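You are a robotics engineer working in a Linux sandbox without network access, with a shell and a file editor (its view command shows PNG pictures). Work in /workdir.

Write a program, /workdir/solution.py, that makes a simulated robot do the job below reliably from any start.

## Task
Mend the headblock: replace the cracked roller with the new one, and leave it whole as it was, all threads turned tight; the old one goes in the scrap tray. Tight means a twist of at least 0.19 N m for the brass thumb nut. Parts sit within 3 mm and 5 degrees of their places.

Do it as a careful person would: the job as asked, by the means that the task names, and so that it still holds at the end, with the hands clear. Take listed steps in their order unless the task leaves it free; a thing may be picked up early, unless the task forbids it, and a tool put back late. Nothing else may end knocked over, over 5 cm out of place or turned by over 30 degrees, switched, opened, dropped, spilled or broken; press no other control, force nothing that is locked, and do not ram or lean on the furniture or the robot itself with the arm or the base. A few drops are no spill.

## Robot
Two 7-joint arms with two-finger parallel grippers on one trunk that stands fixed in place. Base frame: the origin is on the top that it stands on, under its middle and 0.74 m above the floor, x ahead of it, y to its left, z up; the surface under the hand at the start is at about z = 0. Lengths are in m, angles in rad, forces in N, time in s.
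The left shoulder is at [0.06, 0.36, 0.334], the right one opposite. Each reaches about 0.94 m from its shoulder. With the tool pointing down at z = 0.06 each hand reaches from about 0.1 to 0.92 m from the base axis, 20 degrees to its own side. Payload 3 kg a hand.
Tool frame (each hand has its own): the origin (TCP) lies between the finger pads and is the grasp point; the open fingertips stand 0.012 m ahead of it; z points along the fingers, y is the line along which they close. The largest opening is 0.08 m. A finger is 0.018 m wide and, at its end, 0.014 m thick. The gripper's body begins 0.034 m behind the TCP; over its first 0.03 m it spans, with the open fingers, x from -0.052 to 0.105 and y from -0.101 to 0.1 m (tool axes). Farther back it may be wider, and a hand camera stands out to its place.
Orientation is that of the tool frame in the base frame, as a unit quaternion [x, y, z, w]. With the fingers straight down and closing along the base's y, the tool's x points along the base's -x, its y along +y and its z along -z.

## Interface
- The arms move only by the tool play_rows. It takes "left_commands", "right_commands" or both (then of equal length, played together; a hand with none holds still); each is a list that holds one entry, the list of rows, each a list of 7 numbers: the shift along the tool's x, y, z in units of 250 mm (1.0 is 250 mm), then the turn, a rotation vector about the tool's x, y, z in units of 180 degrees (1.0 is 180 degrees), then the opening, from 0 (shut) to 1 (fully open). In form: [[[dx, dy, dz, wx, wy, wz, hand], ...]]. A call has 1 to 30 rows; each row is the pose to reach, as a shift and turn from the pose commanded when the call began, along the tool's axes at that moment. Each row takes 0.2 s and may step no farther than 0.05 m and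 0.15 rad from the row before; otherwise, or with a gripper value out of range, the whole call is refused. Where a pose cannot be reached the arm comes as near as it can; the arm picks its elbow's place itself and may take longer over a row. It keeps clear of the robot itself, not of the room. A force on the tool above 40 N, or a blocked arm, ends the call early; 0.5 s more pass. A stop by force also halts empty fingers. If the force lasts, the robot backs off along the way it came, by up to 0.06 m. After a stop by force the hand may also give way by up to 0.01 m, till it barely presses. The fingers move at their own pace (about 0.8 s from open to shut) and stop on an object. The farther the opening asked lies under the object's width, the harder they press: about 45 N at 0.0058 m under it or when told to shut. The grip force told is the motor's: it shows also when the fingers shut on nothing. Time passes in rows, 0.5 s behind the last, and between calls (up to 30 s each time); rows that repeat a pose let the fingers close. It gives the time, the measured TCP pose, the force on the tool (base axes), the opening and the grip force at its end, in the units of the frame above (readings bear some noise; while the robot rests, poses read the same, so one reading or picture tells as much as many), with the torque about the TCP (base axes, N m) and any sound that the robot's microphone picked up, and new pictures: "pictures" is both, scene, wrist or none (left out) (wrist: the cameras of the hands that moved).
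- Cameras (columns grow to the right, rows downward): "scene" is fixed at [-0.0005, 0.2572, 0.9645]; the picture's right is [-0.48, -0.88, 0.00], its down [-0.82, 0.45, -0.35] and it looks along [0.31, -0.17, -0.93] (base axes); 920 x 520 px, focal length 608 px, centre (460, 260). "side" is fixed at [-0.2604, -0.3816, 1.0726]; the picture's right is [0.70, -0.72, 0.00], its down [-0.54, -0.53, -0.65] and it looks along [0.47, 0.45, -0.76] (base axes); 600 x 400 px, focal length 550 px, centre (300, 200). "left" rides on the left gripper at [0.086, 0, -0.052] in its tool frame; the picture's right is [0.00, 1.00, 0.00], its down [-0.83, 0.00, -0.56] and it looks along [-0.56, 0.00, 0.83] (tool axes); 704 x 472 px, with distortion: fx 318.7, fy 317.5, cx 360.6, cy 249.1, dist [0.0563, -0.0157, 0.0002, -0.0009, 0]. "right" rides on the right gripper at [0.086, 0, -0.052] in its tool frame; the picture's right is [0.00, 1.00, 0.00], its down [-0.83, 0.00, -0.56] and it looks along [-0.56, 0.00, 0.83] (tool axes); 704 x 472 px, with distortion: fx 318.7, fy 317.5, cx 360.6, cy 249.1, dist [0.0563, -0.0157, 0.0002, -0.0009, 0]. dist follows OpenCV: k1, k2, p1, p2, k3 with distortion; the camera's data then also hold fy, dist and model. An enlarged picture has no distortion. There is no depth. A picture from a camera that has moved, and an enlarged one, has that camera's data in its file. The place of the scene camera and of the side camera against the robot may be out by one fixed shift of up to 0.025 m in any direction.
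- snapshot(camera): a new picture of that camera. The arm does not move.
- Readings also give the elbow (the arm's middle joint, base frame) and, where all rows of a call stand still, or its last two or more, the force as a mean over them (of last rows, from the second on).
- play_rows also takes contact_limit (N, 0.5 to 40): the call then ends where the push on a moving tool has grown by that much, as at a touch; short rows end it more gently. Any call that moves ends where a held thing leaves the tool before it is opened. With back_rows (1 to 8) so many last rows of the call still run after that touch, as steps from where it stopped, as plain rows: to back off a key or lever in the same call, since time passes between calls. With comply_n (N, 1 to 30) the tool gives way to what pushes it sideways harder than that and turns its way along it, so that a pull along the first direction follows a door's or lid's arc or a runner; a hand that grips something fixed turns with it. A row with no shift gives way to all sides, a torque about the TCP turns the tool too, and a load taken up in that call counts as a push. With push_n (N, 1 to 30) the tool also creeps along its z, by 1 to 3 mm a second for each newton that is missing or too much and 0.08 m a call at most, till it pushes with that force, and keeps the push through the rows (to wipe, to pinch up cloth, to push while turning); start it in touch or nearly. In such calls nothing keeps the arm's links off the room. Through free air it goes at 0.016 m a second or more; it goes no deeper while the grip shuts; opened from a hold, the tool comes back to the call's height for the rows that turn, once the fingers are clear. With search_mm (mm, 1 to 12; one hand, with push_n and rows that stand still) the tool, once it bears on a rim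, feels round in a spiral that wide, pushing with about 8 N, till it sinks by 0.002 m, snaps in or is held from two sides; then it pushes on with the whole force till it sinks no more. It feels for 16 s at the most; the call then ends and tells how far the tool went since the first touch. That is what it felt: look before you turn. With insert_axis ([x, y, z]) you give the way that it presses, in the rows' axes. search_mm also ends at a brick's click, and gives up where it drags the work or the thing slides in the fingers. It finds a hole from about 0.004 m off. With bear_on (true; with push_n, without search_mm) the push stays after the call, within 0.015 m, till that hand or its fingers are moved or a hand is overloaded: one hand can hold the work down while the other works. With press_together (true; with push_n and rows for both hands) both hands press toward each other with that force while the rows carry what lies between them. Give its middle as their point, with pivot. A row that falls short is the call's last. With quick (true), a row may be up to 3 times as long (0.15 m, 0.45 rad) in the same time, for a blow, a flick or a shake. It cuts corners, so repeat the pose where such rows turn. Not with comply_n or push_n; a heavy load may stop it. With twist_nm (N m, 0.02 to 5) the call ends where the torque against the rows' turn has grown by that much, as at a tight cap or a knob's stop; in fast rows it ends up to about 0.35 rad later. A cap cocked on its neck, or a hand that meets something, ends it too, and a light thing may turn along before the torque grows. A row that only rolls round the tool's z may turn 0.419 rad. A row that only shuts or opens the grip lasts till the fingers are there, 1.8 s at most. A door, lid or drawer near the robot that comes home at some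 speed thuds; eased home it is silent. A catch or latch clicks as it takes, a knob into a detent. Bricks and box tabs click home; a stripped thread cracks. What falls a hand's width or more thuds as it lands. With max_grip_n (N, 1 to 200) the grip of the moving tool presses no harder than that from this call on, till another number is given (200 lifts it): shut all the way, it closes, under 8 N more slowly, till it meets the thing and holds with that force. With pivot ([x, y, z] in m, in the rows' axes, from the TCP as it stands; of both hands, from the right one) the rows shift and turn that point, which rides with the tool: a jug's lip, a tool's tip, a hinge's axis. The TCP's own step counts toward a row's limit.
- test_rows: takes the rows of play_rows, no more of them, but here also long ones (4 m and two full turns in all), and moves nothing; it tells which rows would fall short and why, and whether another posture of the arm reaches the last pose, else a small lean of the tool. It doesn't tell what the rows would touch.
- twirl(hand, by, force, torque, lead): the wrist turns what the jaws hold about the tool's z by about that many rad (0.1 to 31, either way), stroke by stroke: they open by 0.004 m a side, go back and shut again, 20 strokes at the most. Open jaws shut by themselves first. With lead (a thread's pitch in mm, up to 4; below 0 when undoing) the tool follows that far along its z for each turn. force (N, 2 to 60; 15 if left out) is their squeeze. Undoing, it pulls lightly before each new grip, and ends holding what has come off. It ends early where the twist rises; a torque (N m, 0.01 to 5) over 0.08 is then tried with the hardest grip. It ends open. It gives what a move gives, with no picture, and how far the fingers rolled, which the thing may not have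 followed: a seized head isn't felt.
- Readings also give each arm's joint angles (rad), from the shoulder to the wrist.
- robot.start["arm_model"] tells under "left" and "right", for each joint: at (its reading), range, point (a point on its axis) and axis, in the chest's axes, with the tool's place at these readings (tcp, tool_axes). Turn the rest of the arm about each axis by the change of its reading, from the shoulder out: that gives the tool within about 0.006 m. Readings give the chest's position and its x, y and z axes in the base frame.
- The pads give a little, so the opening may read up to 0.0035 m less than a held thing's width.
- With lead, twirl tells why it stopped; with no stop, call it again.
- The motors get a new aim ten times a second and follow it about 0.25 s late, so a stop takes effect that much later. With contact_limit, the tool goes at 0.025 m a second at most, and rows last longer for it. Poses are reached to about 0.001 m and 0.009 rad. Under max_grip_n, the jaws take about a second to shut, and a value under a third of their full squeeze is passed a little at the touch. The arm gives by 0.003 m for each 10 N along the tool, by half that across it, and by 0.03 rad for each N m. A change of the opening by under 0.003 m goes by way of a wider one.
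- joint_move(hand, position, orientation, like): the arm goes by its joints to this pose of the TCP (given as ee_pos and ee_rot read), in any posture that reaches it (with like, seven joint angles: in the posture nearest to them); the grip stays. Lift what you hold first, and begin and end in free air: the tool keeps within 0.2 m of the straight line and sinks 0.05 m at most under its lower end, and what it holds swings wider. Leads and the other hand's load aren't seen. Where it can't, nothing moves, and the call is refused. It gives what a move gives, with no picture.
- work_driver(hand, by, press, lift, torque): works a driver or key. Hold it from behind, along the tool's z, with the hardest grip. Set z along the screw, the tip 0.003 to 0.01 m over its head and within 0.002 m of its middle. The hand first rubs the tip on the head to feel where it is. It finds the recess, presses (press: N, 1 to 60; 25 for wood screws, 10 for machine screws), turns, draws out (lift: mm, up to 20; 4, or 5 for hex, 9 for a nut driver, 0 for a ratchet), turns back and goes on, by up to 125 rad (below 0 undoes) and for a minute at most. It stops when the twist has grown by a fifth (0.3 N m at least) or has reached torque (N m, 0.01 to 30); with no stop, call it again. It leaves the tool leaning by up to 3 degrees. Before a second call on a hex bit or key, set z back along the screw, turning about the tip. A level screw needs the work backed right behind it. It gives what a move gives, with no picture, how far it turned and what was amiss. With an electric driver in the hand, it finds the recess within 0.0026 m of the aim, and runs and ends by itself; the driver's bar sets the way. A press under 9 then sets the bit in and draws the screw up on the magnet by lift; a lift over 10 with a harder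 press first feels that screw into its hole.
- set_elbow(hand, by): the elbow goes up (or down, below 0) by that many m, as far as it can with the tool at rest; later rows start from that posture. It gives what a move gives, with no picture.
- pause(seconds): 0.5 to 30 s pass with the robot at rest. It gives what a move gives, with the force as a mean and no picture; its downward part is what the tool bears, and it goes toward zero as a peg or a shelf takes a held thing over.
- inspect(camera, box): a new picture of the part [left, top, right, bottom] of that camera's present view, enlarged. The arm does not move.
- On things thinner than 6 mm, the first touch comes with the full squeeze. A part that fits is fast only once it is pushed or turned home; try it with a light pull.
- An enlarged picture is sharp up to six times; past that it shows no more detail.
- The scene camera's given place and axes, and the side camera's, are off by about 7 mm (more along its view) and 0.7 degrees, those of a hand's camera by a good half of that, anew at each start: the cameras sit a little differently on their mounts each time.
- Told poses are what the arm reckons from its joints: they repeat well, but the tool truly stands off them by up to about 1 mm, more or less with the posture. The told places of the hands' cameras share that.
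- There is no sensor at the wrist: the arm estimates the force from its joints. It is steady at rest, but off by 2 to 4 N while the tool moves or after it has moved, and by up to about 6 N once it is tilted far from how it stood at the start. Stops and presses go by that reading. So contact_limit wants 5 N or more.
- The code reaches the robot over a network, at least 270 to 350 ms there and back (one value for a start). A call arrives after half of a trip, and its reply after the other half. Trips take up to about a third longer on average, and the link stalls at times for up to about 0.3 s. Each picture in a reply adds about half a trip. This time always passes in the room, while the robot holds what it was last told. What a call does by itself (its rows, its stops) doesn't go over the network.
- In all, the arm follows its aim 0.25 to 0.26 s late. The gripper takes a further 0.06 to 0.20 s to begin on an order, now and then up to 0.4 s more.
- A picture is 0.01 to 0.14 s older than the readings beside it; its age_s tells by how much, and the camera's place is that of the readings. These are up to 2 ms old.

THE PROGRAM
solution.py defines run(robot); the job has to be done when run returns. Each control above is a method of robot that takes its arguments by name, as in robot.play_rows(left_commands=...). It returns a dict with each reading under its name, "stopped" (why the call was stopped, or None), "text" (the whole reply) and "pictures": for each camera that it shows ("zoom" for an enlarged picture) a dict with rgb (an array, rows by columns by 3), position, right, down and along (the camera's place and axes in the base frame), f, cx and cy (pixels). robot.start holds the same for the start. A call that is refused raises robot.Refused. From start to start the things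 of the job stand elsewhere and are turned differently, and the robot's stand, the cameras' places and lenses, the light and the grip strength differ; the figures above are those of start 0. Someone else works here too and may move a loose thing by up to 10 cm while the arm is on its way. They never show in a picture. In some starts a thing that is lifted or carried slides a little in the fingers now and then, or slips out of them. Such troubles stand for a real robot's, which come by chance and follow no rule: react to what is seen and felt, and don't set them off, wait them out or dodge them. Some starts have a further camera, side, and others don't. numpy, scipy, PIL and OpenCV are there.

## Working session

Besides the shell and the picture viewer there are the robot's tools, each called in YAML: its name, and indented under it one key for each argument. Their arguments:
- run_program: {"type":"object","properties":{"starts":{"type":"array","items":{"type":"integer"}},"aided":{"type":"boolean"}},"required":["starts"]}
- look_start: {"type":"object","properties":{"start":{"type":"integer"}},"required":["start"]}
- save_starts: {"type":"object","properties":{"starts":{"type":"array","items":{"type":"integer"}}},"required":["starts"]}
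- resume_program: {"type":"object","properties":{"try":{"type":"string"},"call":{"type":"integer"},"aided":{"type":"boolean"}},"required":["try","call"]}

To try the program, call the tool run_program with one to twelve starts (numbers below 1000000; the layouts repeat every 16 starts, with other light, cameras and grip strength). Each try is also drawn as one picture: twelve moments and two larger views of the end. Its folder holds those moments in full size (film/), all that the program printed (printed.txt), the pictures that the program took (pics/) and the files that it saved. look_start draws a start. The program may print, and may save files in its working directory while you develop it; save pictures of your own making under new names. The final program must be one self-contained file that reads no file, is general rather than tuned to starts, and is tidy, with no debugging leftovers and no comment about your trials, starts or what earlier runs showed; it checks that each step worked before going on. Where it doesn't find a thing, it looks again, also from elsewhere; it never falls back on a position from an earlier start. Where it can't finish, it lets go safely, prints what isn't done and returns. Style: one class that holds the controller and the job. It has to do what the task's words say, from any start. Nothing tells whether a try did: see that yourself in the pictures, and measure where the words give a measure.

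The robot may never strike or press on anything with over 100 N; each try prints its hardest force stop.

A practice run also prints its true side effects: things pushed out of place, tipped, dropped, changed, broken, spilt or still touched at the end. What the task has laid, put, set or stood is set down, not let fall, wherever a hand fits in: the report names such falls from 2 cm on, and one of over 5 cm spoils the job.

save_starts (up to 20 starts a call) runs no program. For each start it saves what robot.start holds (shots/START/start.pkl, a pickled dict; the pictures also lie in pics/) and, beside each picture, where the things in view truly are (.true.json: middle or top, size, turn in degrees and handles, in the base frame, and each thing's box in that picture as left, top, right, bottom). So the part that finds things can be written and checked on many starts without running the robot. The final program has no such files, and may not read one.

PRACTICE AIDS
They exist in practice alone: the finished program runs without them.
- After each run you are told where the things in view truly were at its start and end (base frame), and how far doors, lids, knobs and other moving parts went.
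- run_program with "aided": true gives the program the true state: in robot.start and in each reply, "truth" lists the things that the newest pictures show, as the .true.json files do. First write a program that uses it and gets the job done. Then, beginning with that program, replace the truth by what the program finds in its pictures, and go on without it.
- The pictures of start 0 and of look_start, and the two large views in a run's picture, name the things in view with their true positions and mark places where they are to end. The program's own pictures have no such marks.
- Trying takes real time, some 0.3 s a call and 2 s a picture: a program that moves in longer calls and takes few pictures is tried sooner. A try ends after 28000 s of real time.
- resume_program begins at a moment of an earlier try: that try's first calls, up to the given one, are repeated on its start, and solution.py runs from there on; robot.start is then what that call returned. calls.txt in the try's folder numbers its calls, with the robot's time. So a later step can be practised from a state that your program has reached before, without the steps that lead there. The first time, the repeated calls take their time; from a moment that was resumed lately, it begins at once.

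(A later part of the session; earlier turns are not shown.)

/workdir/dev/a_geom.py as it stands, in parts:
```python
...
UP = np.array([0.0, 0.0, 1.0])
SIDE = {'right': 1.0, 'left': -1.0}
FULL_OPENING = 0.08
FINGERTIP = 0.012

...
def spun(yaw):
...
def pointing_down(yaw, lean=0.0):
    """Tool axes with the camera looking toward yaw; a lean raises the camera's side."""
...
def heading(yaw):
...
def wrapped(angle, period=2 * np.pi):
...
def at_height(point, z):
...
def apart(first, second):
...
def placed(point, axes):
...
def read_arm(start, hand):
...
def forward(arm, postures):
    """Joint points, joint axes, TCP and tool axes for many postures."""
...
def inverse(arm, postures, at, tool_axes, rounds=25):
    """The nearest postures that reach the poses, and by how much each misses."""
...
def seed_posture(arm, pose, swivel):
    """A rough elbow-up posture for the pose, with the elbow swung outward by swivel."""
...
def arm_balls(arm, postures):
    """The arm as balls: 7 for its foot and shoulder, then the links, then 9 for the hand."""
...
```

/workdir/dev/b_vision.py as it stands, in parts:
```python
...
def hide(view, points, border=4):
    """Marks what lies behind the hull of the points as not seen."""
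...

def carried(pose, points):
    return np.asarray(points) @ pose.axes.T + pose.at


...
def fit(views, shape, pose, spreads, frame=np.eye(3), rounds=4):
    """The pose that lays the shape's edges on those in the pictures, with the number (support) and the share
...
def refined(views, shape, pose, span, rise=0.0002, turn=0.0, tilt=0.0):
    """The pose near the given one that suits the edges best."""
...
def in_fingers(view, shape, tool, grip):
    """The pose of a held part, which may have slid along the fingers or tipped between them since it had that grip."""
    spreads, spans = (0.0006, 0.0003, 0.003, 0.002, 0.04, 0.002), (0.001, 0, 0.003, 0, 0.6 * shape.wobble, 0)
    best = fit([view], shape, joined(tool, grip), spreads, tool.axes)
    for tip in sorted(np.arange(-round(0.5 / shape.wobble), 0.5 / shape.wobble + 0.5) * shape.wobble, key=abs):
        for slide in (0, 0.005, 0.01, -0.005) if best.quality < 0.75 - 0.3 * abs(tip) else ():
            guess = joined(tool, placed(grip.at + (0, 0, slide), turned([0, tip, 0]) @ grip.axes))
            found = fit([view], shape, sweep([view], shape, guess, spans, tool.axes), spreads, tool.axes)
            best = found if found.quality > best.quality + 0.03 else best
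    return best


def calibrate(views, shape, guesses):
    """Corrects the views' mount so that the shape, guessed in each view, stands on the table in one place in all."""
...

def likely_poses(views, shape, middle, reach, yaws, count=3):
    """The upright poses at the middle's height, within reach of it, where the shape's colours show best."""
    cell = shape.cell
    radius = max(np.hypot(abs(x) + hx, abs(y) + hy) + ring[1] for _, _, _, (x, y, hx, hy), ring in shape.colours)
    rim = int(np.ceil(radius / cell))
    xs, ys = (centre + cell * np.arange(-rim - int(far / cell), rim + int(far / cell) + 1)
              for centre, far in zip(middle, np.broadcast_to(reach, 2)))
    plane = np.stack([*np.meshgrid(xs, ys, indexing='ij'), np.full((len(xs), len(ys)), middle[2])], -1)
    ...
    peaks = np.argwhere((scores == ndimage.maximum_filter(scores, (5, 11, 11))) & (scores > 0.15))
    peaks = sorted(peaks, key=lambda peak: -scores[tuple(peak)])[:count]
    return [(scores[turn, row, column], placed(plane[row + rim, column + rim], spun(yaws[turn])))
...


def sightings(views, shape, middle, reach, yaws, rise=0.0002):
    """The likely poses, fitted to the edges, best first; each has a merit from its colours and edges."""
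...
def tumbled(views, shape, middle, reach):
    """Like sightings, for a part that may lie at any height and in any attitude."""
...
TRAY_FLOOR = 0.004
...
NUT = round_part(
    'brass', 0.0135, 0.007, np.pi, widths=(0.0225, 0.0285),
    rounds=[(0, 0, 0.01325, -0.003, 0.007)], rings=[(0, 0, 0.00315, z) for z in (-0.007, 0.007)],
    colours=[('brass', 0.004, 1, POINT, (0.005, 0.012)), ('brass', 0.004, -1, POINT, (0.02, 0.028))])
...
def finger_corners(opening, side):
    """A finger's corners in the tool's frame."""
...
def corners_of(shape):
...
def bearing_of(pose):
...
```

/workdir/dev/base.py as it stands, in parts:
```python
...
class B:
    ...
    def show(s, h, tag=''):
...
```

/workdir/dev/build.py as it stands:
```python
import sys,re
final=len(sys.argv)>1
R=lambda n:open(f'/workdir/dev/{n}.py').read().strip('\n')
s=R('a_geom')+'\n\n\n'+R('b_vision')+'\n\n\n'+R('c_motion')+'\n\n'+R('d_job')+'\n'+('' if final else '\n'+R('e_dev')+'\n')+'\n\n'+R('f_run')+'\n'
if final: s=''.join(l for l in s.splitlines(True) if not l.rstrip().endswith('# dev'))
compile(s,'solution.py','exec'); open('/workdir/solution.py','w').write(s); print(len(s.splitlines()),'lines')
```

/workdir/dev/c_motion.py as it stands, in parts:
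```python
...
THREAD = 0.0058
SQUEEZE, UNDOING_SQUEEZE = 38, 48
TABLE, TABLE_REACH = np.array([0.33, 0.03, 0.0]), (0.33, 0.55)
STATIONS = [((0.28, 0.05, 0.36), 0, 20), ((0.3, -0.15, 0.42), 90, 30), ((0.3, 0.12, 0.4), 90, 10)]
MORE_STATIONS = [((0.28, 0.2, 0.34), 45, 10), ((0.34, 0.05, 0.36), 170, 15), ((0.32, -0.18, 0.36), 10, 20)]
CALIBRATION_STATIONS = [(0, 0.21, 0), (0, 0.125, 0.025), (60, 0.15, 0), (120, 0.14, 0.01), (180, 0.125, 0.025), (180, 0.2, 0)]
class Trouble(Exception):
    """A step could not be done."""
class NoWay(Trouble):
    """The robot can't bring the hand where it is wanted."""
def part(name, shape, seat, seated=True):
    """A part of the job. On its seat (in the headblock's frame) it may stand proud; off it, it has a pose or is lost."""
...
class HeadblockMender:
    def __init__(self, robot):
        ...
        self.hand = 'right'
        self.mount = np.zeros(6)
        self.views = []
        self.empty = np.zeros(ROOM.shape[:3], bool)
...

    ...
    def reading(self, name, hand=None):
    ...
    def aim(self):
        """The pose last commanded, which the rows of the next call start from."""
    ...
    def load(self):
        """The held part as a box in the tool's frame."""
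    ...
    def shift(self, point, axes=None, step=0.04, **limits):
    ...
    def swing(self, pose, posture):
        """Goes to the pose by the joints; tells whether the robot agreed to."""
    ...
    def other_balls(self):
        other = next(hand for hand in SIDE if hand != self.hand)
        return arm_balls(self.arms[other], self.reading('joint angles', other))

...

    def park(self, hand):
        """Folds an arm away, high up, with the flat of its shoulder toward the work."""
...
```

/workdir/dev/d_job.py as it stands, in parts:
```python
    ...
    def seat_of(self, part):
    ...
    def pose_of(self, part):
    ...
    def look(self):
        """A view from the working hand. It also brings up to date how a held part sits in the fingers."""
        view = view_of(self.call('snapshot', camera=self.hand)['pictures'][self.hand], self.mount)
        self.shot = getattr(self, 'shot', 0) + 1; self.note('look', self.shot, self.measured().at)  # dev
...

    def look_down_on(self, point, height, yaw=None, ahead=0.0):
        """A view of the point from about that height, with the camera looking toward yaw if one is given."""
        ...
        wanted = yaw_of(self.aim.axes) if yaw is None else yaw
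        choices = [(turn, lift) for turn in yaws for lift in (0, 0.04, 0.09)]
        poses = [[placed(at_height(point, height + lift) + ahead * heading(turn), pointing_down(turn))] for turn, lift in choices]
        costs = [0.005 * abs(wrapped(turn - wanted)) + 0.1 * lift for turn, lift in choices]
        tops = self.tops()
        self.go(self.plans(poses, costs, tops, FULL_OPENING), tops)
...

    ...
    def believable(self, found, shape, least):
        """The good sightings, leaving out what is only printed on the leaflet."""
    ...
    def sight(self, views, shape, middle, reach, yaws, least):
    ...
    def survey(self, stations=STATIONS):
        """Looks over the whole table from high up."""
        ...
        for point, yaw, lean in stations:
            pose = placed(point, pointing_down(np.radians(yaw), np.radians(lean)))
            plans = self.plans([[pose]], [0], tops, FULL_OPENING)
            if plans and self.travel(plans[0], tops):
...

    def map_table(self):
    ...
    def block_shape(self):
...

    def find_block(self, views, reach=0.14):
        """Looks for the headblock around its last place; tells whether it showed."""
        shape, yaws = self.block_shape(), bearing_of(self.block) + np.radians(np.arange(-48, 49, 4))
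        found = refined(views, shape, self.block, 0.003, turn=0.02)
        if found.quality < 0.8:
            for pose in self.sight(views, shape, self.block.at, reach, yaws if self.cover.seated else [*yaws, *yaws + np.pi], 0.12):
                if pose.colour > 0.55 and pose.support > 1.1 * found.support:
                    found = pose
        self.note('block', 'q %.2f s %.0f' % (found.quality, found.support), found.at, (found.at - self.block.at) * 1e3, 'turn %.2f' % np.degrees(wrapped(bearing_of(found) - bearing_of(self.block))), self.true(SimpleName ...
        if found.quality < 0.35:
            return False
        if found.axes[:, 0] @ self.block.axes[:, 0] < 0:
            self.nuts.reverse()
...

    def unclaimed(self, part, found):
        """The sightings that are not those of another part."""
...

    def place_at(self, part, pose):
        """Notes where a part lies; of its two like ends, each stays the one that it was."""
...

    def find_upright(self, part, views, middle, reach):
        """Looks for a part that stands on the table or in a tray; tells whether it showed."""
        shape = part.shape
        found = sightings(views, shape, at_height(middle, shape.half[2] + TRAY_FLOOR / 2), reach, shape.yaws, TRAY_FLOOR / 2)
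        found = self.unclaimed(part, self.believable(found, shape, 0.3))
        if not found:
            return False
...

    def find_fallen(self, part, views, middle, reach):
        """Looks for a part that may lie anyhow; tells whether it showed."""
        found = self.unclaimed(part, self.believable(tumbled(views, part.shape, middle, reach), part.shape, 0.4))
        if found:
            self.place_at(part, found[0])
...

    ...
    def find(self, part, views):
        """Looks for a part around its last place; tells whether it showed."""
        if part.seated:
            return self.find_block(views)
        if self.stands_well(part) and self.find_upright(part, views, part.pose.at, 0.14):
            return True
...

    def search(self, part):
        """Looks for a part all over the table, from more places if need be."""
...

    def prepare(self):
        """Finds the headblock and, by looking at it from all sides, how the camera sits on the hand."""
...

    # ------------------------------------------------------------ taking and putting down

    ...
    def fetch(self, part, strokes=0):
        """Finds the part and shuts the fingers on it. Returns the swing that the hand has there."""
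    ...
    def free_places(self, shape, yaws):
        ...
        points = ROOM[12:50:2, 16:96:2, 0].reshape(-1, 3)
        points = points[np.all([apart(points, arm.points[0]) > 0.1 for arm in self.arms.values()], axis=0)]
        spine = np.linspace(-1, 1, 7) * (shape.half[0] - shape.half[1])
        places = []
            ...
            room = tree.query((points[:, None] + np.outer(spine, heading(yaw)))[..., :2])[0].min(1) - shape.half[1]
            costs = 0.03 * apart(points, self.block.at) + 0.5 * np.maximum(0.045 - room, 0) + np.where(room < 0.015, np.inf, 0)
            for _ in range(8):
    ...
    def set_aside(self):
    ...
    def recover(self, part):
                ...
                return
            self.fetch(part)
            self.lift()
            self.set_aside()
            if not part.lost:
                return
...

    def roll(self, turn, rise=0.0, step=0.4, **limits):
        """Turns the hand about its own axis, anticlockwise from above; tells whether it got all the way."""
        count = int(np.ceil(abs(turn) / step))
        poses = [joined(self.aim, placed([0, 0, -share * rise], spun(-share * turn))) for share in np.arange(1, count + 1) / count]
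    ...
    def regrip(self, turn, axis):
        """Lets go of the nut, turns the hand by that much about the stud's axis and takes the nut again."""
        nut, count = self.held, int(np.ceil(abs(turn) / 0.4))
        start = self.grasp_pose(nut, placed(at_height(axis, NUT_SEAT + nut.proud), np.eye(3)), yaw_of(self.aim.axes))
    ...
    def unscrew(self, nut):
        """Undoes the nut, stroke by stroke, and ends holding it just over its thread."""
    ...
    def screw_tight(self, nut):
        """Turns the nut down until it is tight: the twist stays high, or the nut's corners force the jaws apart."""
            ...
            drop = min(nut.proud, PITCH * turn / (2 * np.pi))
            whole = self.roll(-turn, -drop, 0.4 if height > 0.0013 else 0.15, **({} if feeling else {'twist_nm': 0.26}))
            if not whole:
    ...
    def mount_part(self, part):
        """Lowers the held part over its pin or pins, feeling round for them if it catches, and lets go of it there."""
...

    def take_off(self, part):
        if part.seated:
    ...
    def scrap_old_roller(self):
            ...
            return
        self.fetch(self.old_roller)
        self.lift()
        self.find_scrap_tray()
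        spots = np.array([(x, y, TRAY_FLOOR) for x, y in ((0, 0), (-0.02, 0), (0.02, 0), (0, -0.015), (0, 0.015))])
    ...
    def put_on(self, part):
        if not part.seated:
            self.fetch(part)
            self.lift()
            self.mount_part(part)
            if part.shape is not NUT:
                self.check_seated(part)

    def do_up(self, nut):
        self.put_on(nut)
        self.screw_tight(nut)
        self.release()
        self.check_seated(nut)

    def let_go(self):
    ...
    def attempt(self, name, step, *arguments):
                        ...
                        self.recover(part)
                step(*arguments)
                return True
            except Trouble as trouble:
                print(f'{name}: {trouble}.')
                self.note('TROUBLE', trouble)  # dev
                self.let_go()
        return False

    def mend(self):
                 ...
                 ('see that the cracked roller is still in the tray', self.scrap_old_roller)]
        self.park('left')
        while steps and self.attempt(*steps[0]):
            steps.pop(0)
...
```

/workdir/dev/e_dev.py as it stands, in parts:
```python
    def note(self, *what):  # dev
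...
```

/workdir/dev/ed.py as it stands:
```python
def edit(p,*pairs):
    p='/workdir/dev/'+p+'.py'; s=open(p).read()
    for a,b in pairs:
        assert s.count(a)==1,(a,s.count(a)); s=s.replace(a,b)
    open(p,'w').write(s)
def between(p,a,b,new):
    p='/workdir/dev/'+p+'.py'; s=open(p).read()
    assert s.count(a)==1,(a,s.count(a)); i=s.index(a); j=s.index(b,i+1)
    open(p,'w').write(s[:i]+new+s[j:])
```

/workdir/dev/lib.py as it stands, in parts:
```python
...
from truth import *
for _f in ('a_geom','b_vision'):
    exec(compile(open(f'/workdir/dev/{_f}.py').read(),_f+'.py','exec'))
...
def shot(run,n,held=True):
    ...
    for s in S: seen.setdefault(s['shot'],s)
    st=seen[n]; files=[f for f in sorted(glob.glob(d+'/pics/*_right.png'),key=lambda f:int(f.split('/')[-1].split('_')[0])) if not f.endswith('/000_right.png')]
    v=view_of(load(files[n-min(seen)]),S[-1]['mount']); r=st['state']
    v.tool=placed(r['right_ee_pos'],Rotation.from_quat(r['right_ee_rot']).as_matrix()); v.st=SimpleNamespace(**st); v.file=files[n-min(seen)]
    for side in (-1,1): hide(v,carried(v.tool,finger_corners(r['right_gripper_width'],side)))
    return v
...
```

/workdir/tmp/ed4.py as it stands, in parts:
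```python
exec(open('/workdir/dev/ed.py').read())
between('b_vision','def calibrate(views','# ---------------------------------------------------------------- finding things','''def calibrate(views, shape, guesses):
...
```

```bash
cd /workdir && cat > tmp/ed5.py <<'EOF'
exec(open('/workdir/dev/ed.py').read())
edit('b_vision',
("spreads, spans = (0.0006, 0.0003, 0.003, 0.002, 0.04, 0.002),","spreads, spans = (0.0006, 0.0003, 0.003, 0.002, 0.04, 0.008),"),
('''def carried(pose, points):''','''def without(view, hulls):
    """A copy of the view in which the things with these corners don't show."""
    view = SimpleNamespace(**{**vars(view), 'clear': view.clear.copy()})
    for corners in hulls:
        hide(view, corners, 1)
    return view


def carried(pose, points):'''),
("def likely_poses(views, shape, middle, reach, yaws, count=3):","def likely_poses(views, shape, middle, reach, yaws):"),
("key=lambda peak: -scores[tuple(peak)])[:count]","key=lambda peak: -scores[tuple(peak)])[:4]"),
)
edit('c_motion',
('''        self.mount = np.zeros(6)
''','''        self.mounts = {hand: np.zeros(6) for hand in SIDE}
        self.calibrated = set()
        self.shunned = None
'''),
('''SQUEEZE, UNDOING_SQUEEZE = 38, 48
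''','''SQUEEZE, UNDOING_SQUEEZE = 38, 48
ROOM_TO_TURN, ROOM_TO_GRASP, ROOM_TO_LEAN = 0.42, 0.34, 0.3
'''),
("        other = next(hand for hand in SIDE if hand != self.hand)\n        return arm_balls(self.arms[other], self.reading('joint angles', other))",
 "        return arm_balls(self.arms[OTHER[self.hand]], self.reading('joint angles', OTHER[self.hand]))"),
)
edit('a_geom',("SIDE = {'right': 1.0, 'left': -1.0}\n","SIDE = {'right': 1.0, 'left': -1.0}\nOTHER = {'right': 'left', 'left': 'right'}\n"))
s=open('/workdir/dev/c_motion.py').read()
s=s[:s.index('    def park(self')]+'''    def park(self):
        """Folds the arm away, high up, with the flat of its shoulder toward the work."""
        posture = np.array([0.6, -0.1, -0.86, 1.75, -0.08, 1.45, -0.8])
        _, _, tcp, tool = forward(self.arm, posture)
        self.shift(at_height(self.aim.at, max(self.aim.at[2], 0.4)))
        self.swing(placed(tcp[0], tool[0]), posture)

    def change_hands(self):
        """Parks the working arm and brings the other one over the table."""
        self.park()
        self.hand = OTHER[self.hand]
        self.note('HAND', self.hand)  # dev
        ready = placed([0.36, -0.05 * self.arm.side, 0.4], pointing_down(self.arm.side * np.pi / 4))
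        self.swing(ready, inverse(self.arm, seed_posture(self.arm, ready, 0.3), ready.at, ready.axes)[0][0])

    def ease(self, hand, places):
        """How well an arm lies for the places: (point, least distance from the shoulder that the work there wants)."""
        distances = np.array([apart(point, self.arms[hand].points[0]) for point, _ in places])
        lack = min(0.0, *(distances - [least for _, least in places]), *(0.8 - distances))
        return lack + 0.015 * (hand == self.hand) - 0.2 * (hand == self.shunned)
'''
open('/workdir/dev/c_motion.py','w').write(s)
edit('d_job',
("['pictures'][self.hand], self.mount)","['pictures'][self.hand], self.mounts[self.hand])"),
('''        choices = [(turn, lift) for turn in yaws for lift in (0, 0.04, 0.09)]
        poses = [[placed(at_height(point, height + lift) + ahead * heading(turn), pointing_down(turn))] for turn, lift in choices]
        costs = [0.005 * abs(wrapped(turn - wanted)) + 0.1 * lift for turn, lift in choices]
''','''        choices = [(turn, lift, back) for turn in yaws for lift in (0, 0.04, 0.09) for back in (0, 0.04, 0.08)]
        poses = [[placed(at_height(point, height + lift) + (ahead - back) * heading(turn), pointing_down(turn))]
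                 for turn, lift, back in choices]
        costs = [0.005 * abs(wrapped(turn - wanted)) + 0.1 * (lift + back) for turn, lift, back in choices]
'''),
('''            pose = placed(point, pointing_down(np.radians(yaw), np.radians(lean)))
''','''            pose = placed(np.multiply(point, (1, self.arm.side, 1)), pointing_down(*np.radians([self.arm.side * yaw, lean])))
'''),
('''        found = sightings(views, shape, at_height(middle, shape.half[2] + TRAY_FLOOR / 2), reach, shape.yaws, TRAY_FLOOR / 2)
        found = self.unclaimed(part, self.believable(found, shape, 0.3))
''','''        views, middle = self.apart_from_others(part, views), at_height(middle, shape.half[2] + TRAY_FLOOR / 2)
        found = self.believable(sightings(views, shape, middle, reach, shape.yaws, TRAY_FLOOR / 2), shape, 0.3)
'''),
('''        found = self.unclaimed(part, self.believable(tumbled(views, part.shape, middle, reach), part.shape, 0.4))
''','''        found = self.believable(tumbled(self.apart_from_others(part, views), part.shape, middle, reach), part.shape, 0.4)
'''),
('''            costs = 0.03 * apart(points, self.block.at) + 0.5''','''            costs = awkward + 0.5'''),
('''        points = points[np.all([apart(points, arm.points[0]) > 0.1 for arm in self.arms.values()], axis=0)]
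''','''        shoulders = [apart(points, self.arms[hand].points[0]) for hand in (self.hand, OTHER[self.hand])]
        awkward = 0.03 * apart(points, self.block.at) + (0.3, 0.02) @ np.maximum(ROOM_TO_GRASP - np.array(shoulders), 0)
'''),
('''    def roll(self, turn, rise=0.0, step=0.4, **limits):
        """Turns the hand about its own axis, anticlockwise from above; tells whether it got all the way."""
        count = int(np.ceil(abs(turn) / step))''','''    def roll(self, turn, rise, **limits):
        """Turns the hand slowly about its own axis, anticlockwise from above; tells whether it got all the way."""
        count = int(np.ceil(abs(turn) / 0.16))'''),
("nut, count = self.held, int(np.ceil(abs(turn) / 0.4))","nut, count = self.held, int(np.ceil(abs(turn) / 0.3))"),
("self.roll(-turn, -drop, 0.4 if height > 0.0013 else 0.15, **","self.roll(-turn, -drop, **"),
('''        if part.seated:
            self.unscrew(part) if''','''        if part.seated:
            self.choose_hand(self.seat_place(part))
            self.unscrew(part) if'''),
('''            return
        self.fetch(self.old_roller)
''','''            return
        self.choose_hand((self.pose_of(self.old_roller).at, ROOM_TO_GRASP), (self.scrap_tray.at, ROOM_TO_LEAN))
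        self.fetch(self.old_roller)
'''),
('''        if not part.seated:
            self.fetch(part)
            self.lift()
            self.mount_part(part)
''','''        if not part.seated:
            self.choose_hand((part.pose.at, ROOM_TO_GRASP), self.seat_place(part))
            self.fetch(part)
            self.lift()
            self.mount_part(part)
'''),
('''        self.put_on(nut)
        self.screw_tight(nut)
''','''        self.put_on(nut)
        if not self.held:
            self.choose_hand(self.seat_place(nut))
        self.screw_tight(nut)
'''.replace("        if not self.held:\n    ","")),
('''    def take_off(self, part):''','''    def seat_place(self, part):
        return self.seat_of(part).at, ROOM_TO_TURN if part.shape is NUT else ROOM_TO_GRASP

    def choose_hand(self, *places):
        """Goes on with the arm that lies better for the places."""
        if self.ease(OTHER[self.hand], places) > self.ease(self.hand, places):
            self.change_hands()
        if self.hand not in self.calibrated:
            self.calibrate_camera()

    def take_off(self, part):'''),
('''            self.fetch(part)
            self.lift()
            self.set_aside()
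            if not part.lost:''','''            self.choose_hand((part.pose.at, ROOM_TO_GRASP))
            self.fetch(part)
            self.lift()
            self.set_aside()
            if not part.lost:'''),
('''                step(*arguments)
                return True
''','''                step(*arguments)
                self.shunned = None
                return True
'''),
('''                self.note('TROUBLE', trouble)  # dev
''','''                self.note('TROUBLE', trouble)  # dev
                self.shunned = self.hand if isinstance(trouble, NoWay) else None
'''),
("        self.park('left')\n",""),
)
between('d_job','    def find_block(self','        self.note(\'block\'','''    def find_block(self, views, reach=0.14):
        """Looks for the headblock around its last place, and either way round if it is open; tells whether it showed."""
        shape, ways = self.block_shape(), [0.0] if self.cover.seated else [0.0, np.pi]
        views = self.apart_from_others(None, views)
        found = max((refined(views, shape, placed(self.block.at, spun(way) @ self.block.axes), 0.003, turn=0.02) for way in ways),
                    key=lambda pose: pose.support)
        if found.quality < 0.8:
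            yaws = np.add.outer(ways, bearing_of(self.block) + np.radians(np.arange(-48, 49, 4))).ravel()
            for pose in self.sight(views, shape, self.block.at, reach, yaws, 0.12):
                if pose.colour > 0.55 and pose.support > 1.1 * found.support:
                    found = pose
''')
between('d_job','    def unclaimed(self','    def place_at(','''    def apart_from_others(self, part, views):
        """The views without the other round parts, which could be taken for the part (None: for the headblock)."""
        others = [other for other in self.parts if other.shape.rounds and other is not part and other is not self.held]
        others = [other for other in others if (part and (other.shape is NUT or not self.cover.seated) if other.seated
                                                else other.pose and not other.lost)]
        return [without(view, [carried(self.pose_of(other), corners_of(other.shape)) for other in others]) for view in views]

''')
between('d_job','    def prepare(self','    # ------------------------------------------------------------ taking and','''    def calibrate_camera(self):
        """Finds how the camera sits on the hand by looking at the headblock from all sides."""
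        shape, views, guesses = self.block_shape(), [], []
        self.mounts[self.hand][:] = 0
        front = wrapped(bearing_of(self.block) + np.pi / 2, np.pi)
        for turn, height, ahead in CALIBRATION_STATIONS:
            with suppress(NoWay):
                view = self.look_down_on(self.block.at, height, front + self.arm.side * np.radians(turn), ahead)
                view, = self.apart_from_others(None, [view])
                yaws = bearing_of(self.block) + np.radians(np.arange(-32, 33, 4))
                found = [pose for rise in (0, -0.012, 0.012)
                         for pose in sightings([view], shape, self.block.at + rise * UP, 0.13, yaws, 0.006)]
                for pose in sorted(self.believable(found, shape, 0.3), key=lambda pose: -pose.support)[:1]:
                    self.block = placed(at_height(pose.at, 0), pose.axes)
                    views.append(view)
                    guesses.append(pose)
        if len(views) < 4:
            raise NoWay('the camera gets too few views of the headblock')
        block = calibrate(views, shape, guesses)
        qualities = [fit([view], shape, block, np.zeros(6), rounds=1).quality for view in views]
        self.note('MOUNT', np.degrees(self.mounts[self.hand][:3]), self.mounts[self.hand][3:] * 1e3, np.array(qualities), np.array([guess.quality for guess in guesses]), block.at)  # dev
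        if any(quality < 0.75 * guess.quality for quality, guess in zip(qualities, guesses)):
            self.mounts[self.hand][:] = 0
            raise Trouble('the views of the headblock disagree')
        self.block = block
        self.calibrated.add(self.hand)

    def prepare(self):
        """Parks the left arm and finds the headblock and the things around it."""
        self.hand = 'left'
        self.park()
        self.hand = 'right'
        for stations in (STATIONS, MORE_STATIONS):
            self.survey(stations)
            found = self.sight(self.views, self.block_shape(), TABLE, TABLE_REACH, np.radians(np.arange(0, 180, 6)), 0.1)
            found = [pose for pose in found if pose.colour > 0.6]
            if found:
                break
        else:
            raise Trouble('the headblock is not to be seen')
        self.block = found[0]
        self.calibrate_camera()
        self.cover_bearing = bearing_of(self.block)
        self.map_table()
        if not self.find_upright(self.new_roller, self.views, TABLE, TABLE_REACH):
            self.search(self.new_roller)

''')
edit('lib',
("""files=[f for f in sorted(glob.glob(d+'/pics/*_right.png'),key=lambda f:int(f.split('/')[-1].split('_')[0])) if not f.endswith('/000_right.png')]""",
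"""files=[f for f in sorted(glob.glob(d+'/pics/*_right.png')+glob.glob(d+'/pics/*_left.png'),key=lambda f:int(f.split('/')[-1].split('_')[0])) if '/000_' not in f]; h=st['hand']"""),
("S[-1]['mount']); r=st['state']","S[-1]['mounts'][h] if 'mounts' in st else S[-1]['mount']); r=st['state']"),
("v.tool=placed(r['right_ee_pos'],Rotation.from_quat(r['right_ee_rot']).as_matrix())","v.tool=placed(r[h+'_ee_pos'],Rotation.from_quat(r[h+'_ee_rot']).as_matrix())"),
("finger_corners(r['right_gripper_width'],side)","finger_corners(r[h+'_gripper_width'],side)"))
EOF
python3 tmp/ed5.py && python3 dev/build.py && python3 dev/undef.py; cat > tmp/t5.py <<'EOF'
exec(open('/workdir/dev/lib.py').read())
start=pickle.load(open('shots/0/start.pkl','rb'))
for h in SIDE:
    arm=read_arm(start,h); print(h,arm.low.round(2),arm.high.round(2))
    P,_,tcp,tool=forward(arm,np.array([0.6,-0.1,-0.86,1.75,-0.08,1.45,-0.8])); print(' park',tcp,tool[0][:,2],P[0,3])
    for yaw in (-1,0,0.8,2):
        r=placed([0.36,-0.05*arm.side,0.4],pointing_down(arm.side*yaw)); s=seed_posture(arm,r,0.3); print(' ',yaw,s.round(2),*inverse(arm,s,r.at,r.axes))
EOF
python3 tmp/t5.py
```

```text
1659 lines
undefined set()
no attr {'__dict__'}
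unused methods {'mend', '__init__'}
unused {'run'}
right [-2.86 -1.73 -2.86  0.1  -2.86 -0.58 -3.65] [2.86 1.73 2.86 3.04 2.86 3.12 2.08]
 park [[ 0.5775 -0.524   0.4857]] [ 0.0061 -0.0055 -1.    ] [ 0.1137 -0.3991  0.6539]
  -1 [ 0.5   0.4   0.3   2.2  -0.24  0.6   1.95] [[ 0.3487 -0.4338  0.3939  2.3053  0.1713  1.245   1.6545]] [0.0001]
  0 [ 0.5   0.4   0.3   2.2  -0.24  0.6   0.95] [[ 0.3486 -0.4337  0.3939  2.3052  0.1712  1.2449  0.6545]] [0.0001]
  0.8 [ 0.5   0.4   0.3   2.2  -0.24  0.6   0.15] [[ 0.3486 -0.4336  0.394   2.3052  0.1712  1.2449 -0.1455]] [0.0001]
  2 [ 0.5   0.4   0.3   2.2  -0.24  0.6  -1.05] [[ 0.3486 -0.4336  0.394   2.3051  0.1712  1.2449 -1.3454]] [0.0001]
left [-2.86 -1.73 -2.86  0.1  -2.86 -0.58 -3.65] [2.86 1.73 2.86 3.04 2.86 3.12 2.08]
 park [[0.577  0.5245 0.4857]] [ 0.006   0.0056 -1.    ] [0.1133 0.3992 0.6538]
  -1 [ 0.5   0.4   0.3   2.2  -0.24  0.6   1.95] [[ 0.3486 -0.4335  0.3943  2.305   0.1715  1.2448  1.654 ]] [0.0001]
  0 [ 0.5   0.4   0.3   2.2  -0.24  0.6   0.95] [[ 0.3485 -0.4334  0.3943  2.3049  0.1714  1.2448  0.654 ]] [0.0001]
  0.8 [ 0.5   0.4   0.3   2.2  -0.24  0.6   0.15] [[ 0.3485 -0.4333  0.3944  2.3049  0.1714  1.2448 -0.146 ]] [0.0001]
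  2 [ 0.5   0.4   0.3   2.2  -0.24  0.6  -1.05] [[ 0.3486 -0.4333  0.3944  2.3048  0.1714  1.2447 -1.3459]] [0.0001]
```

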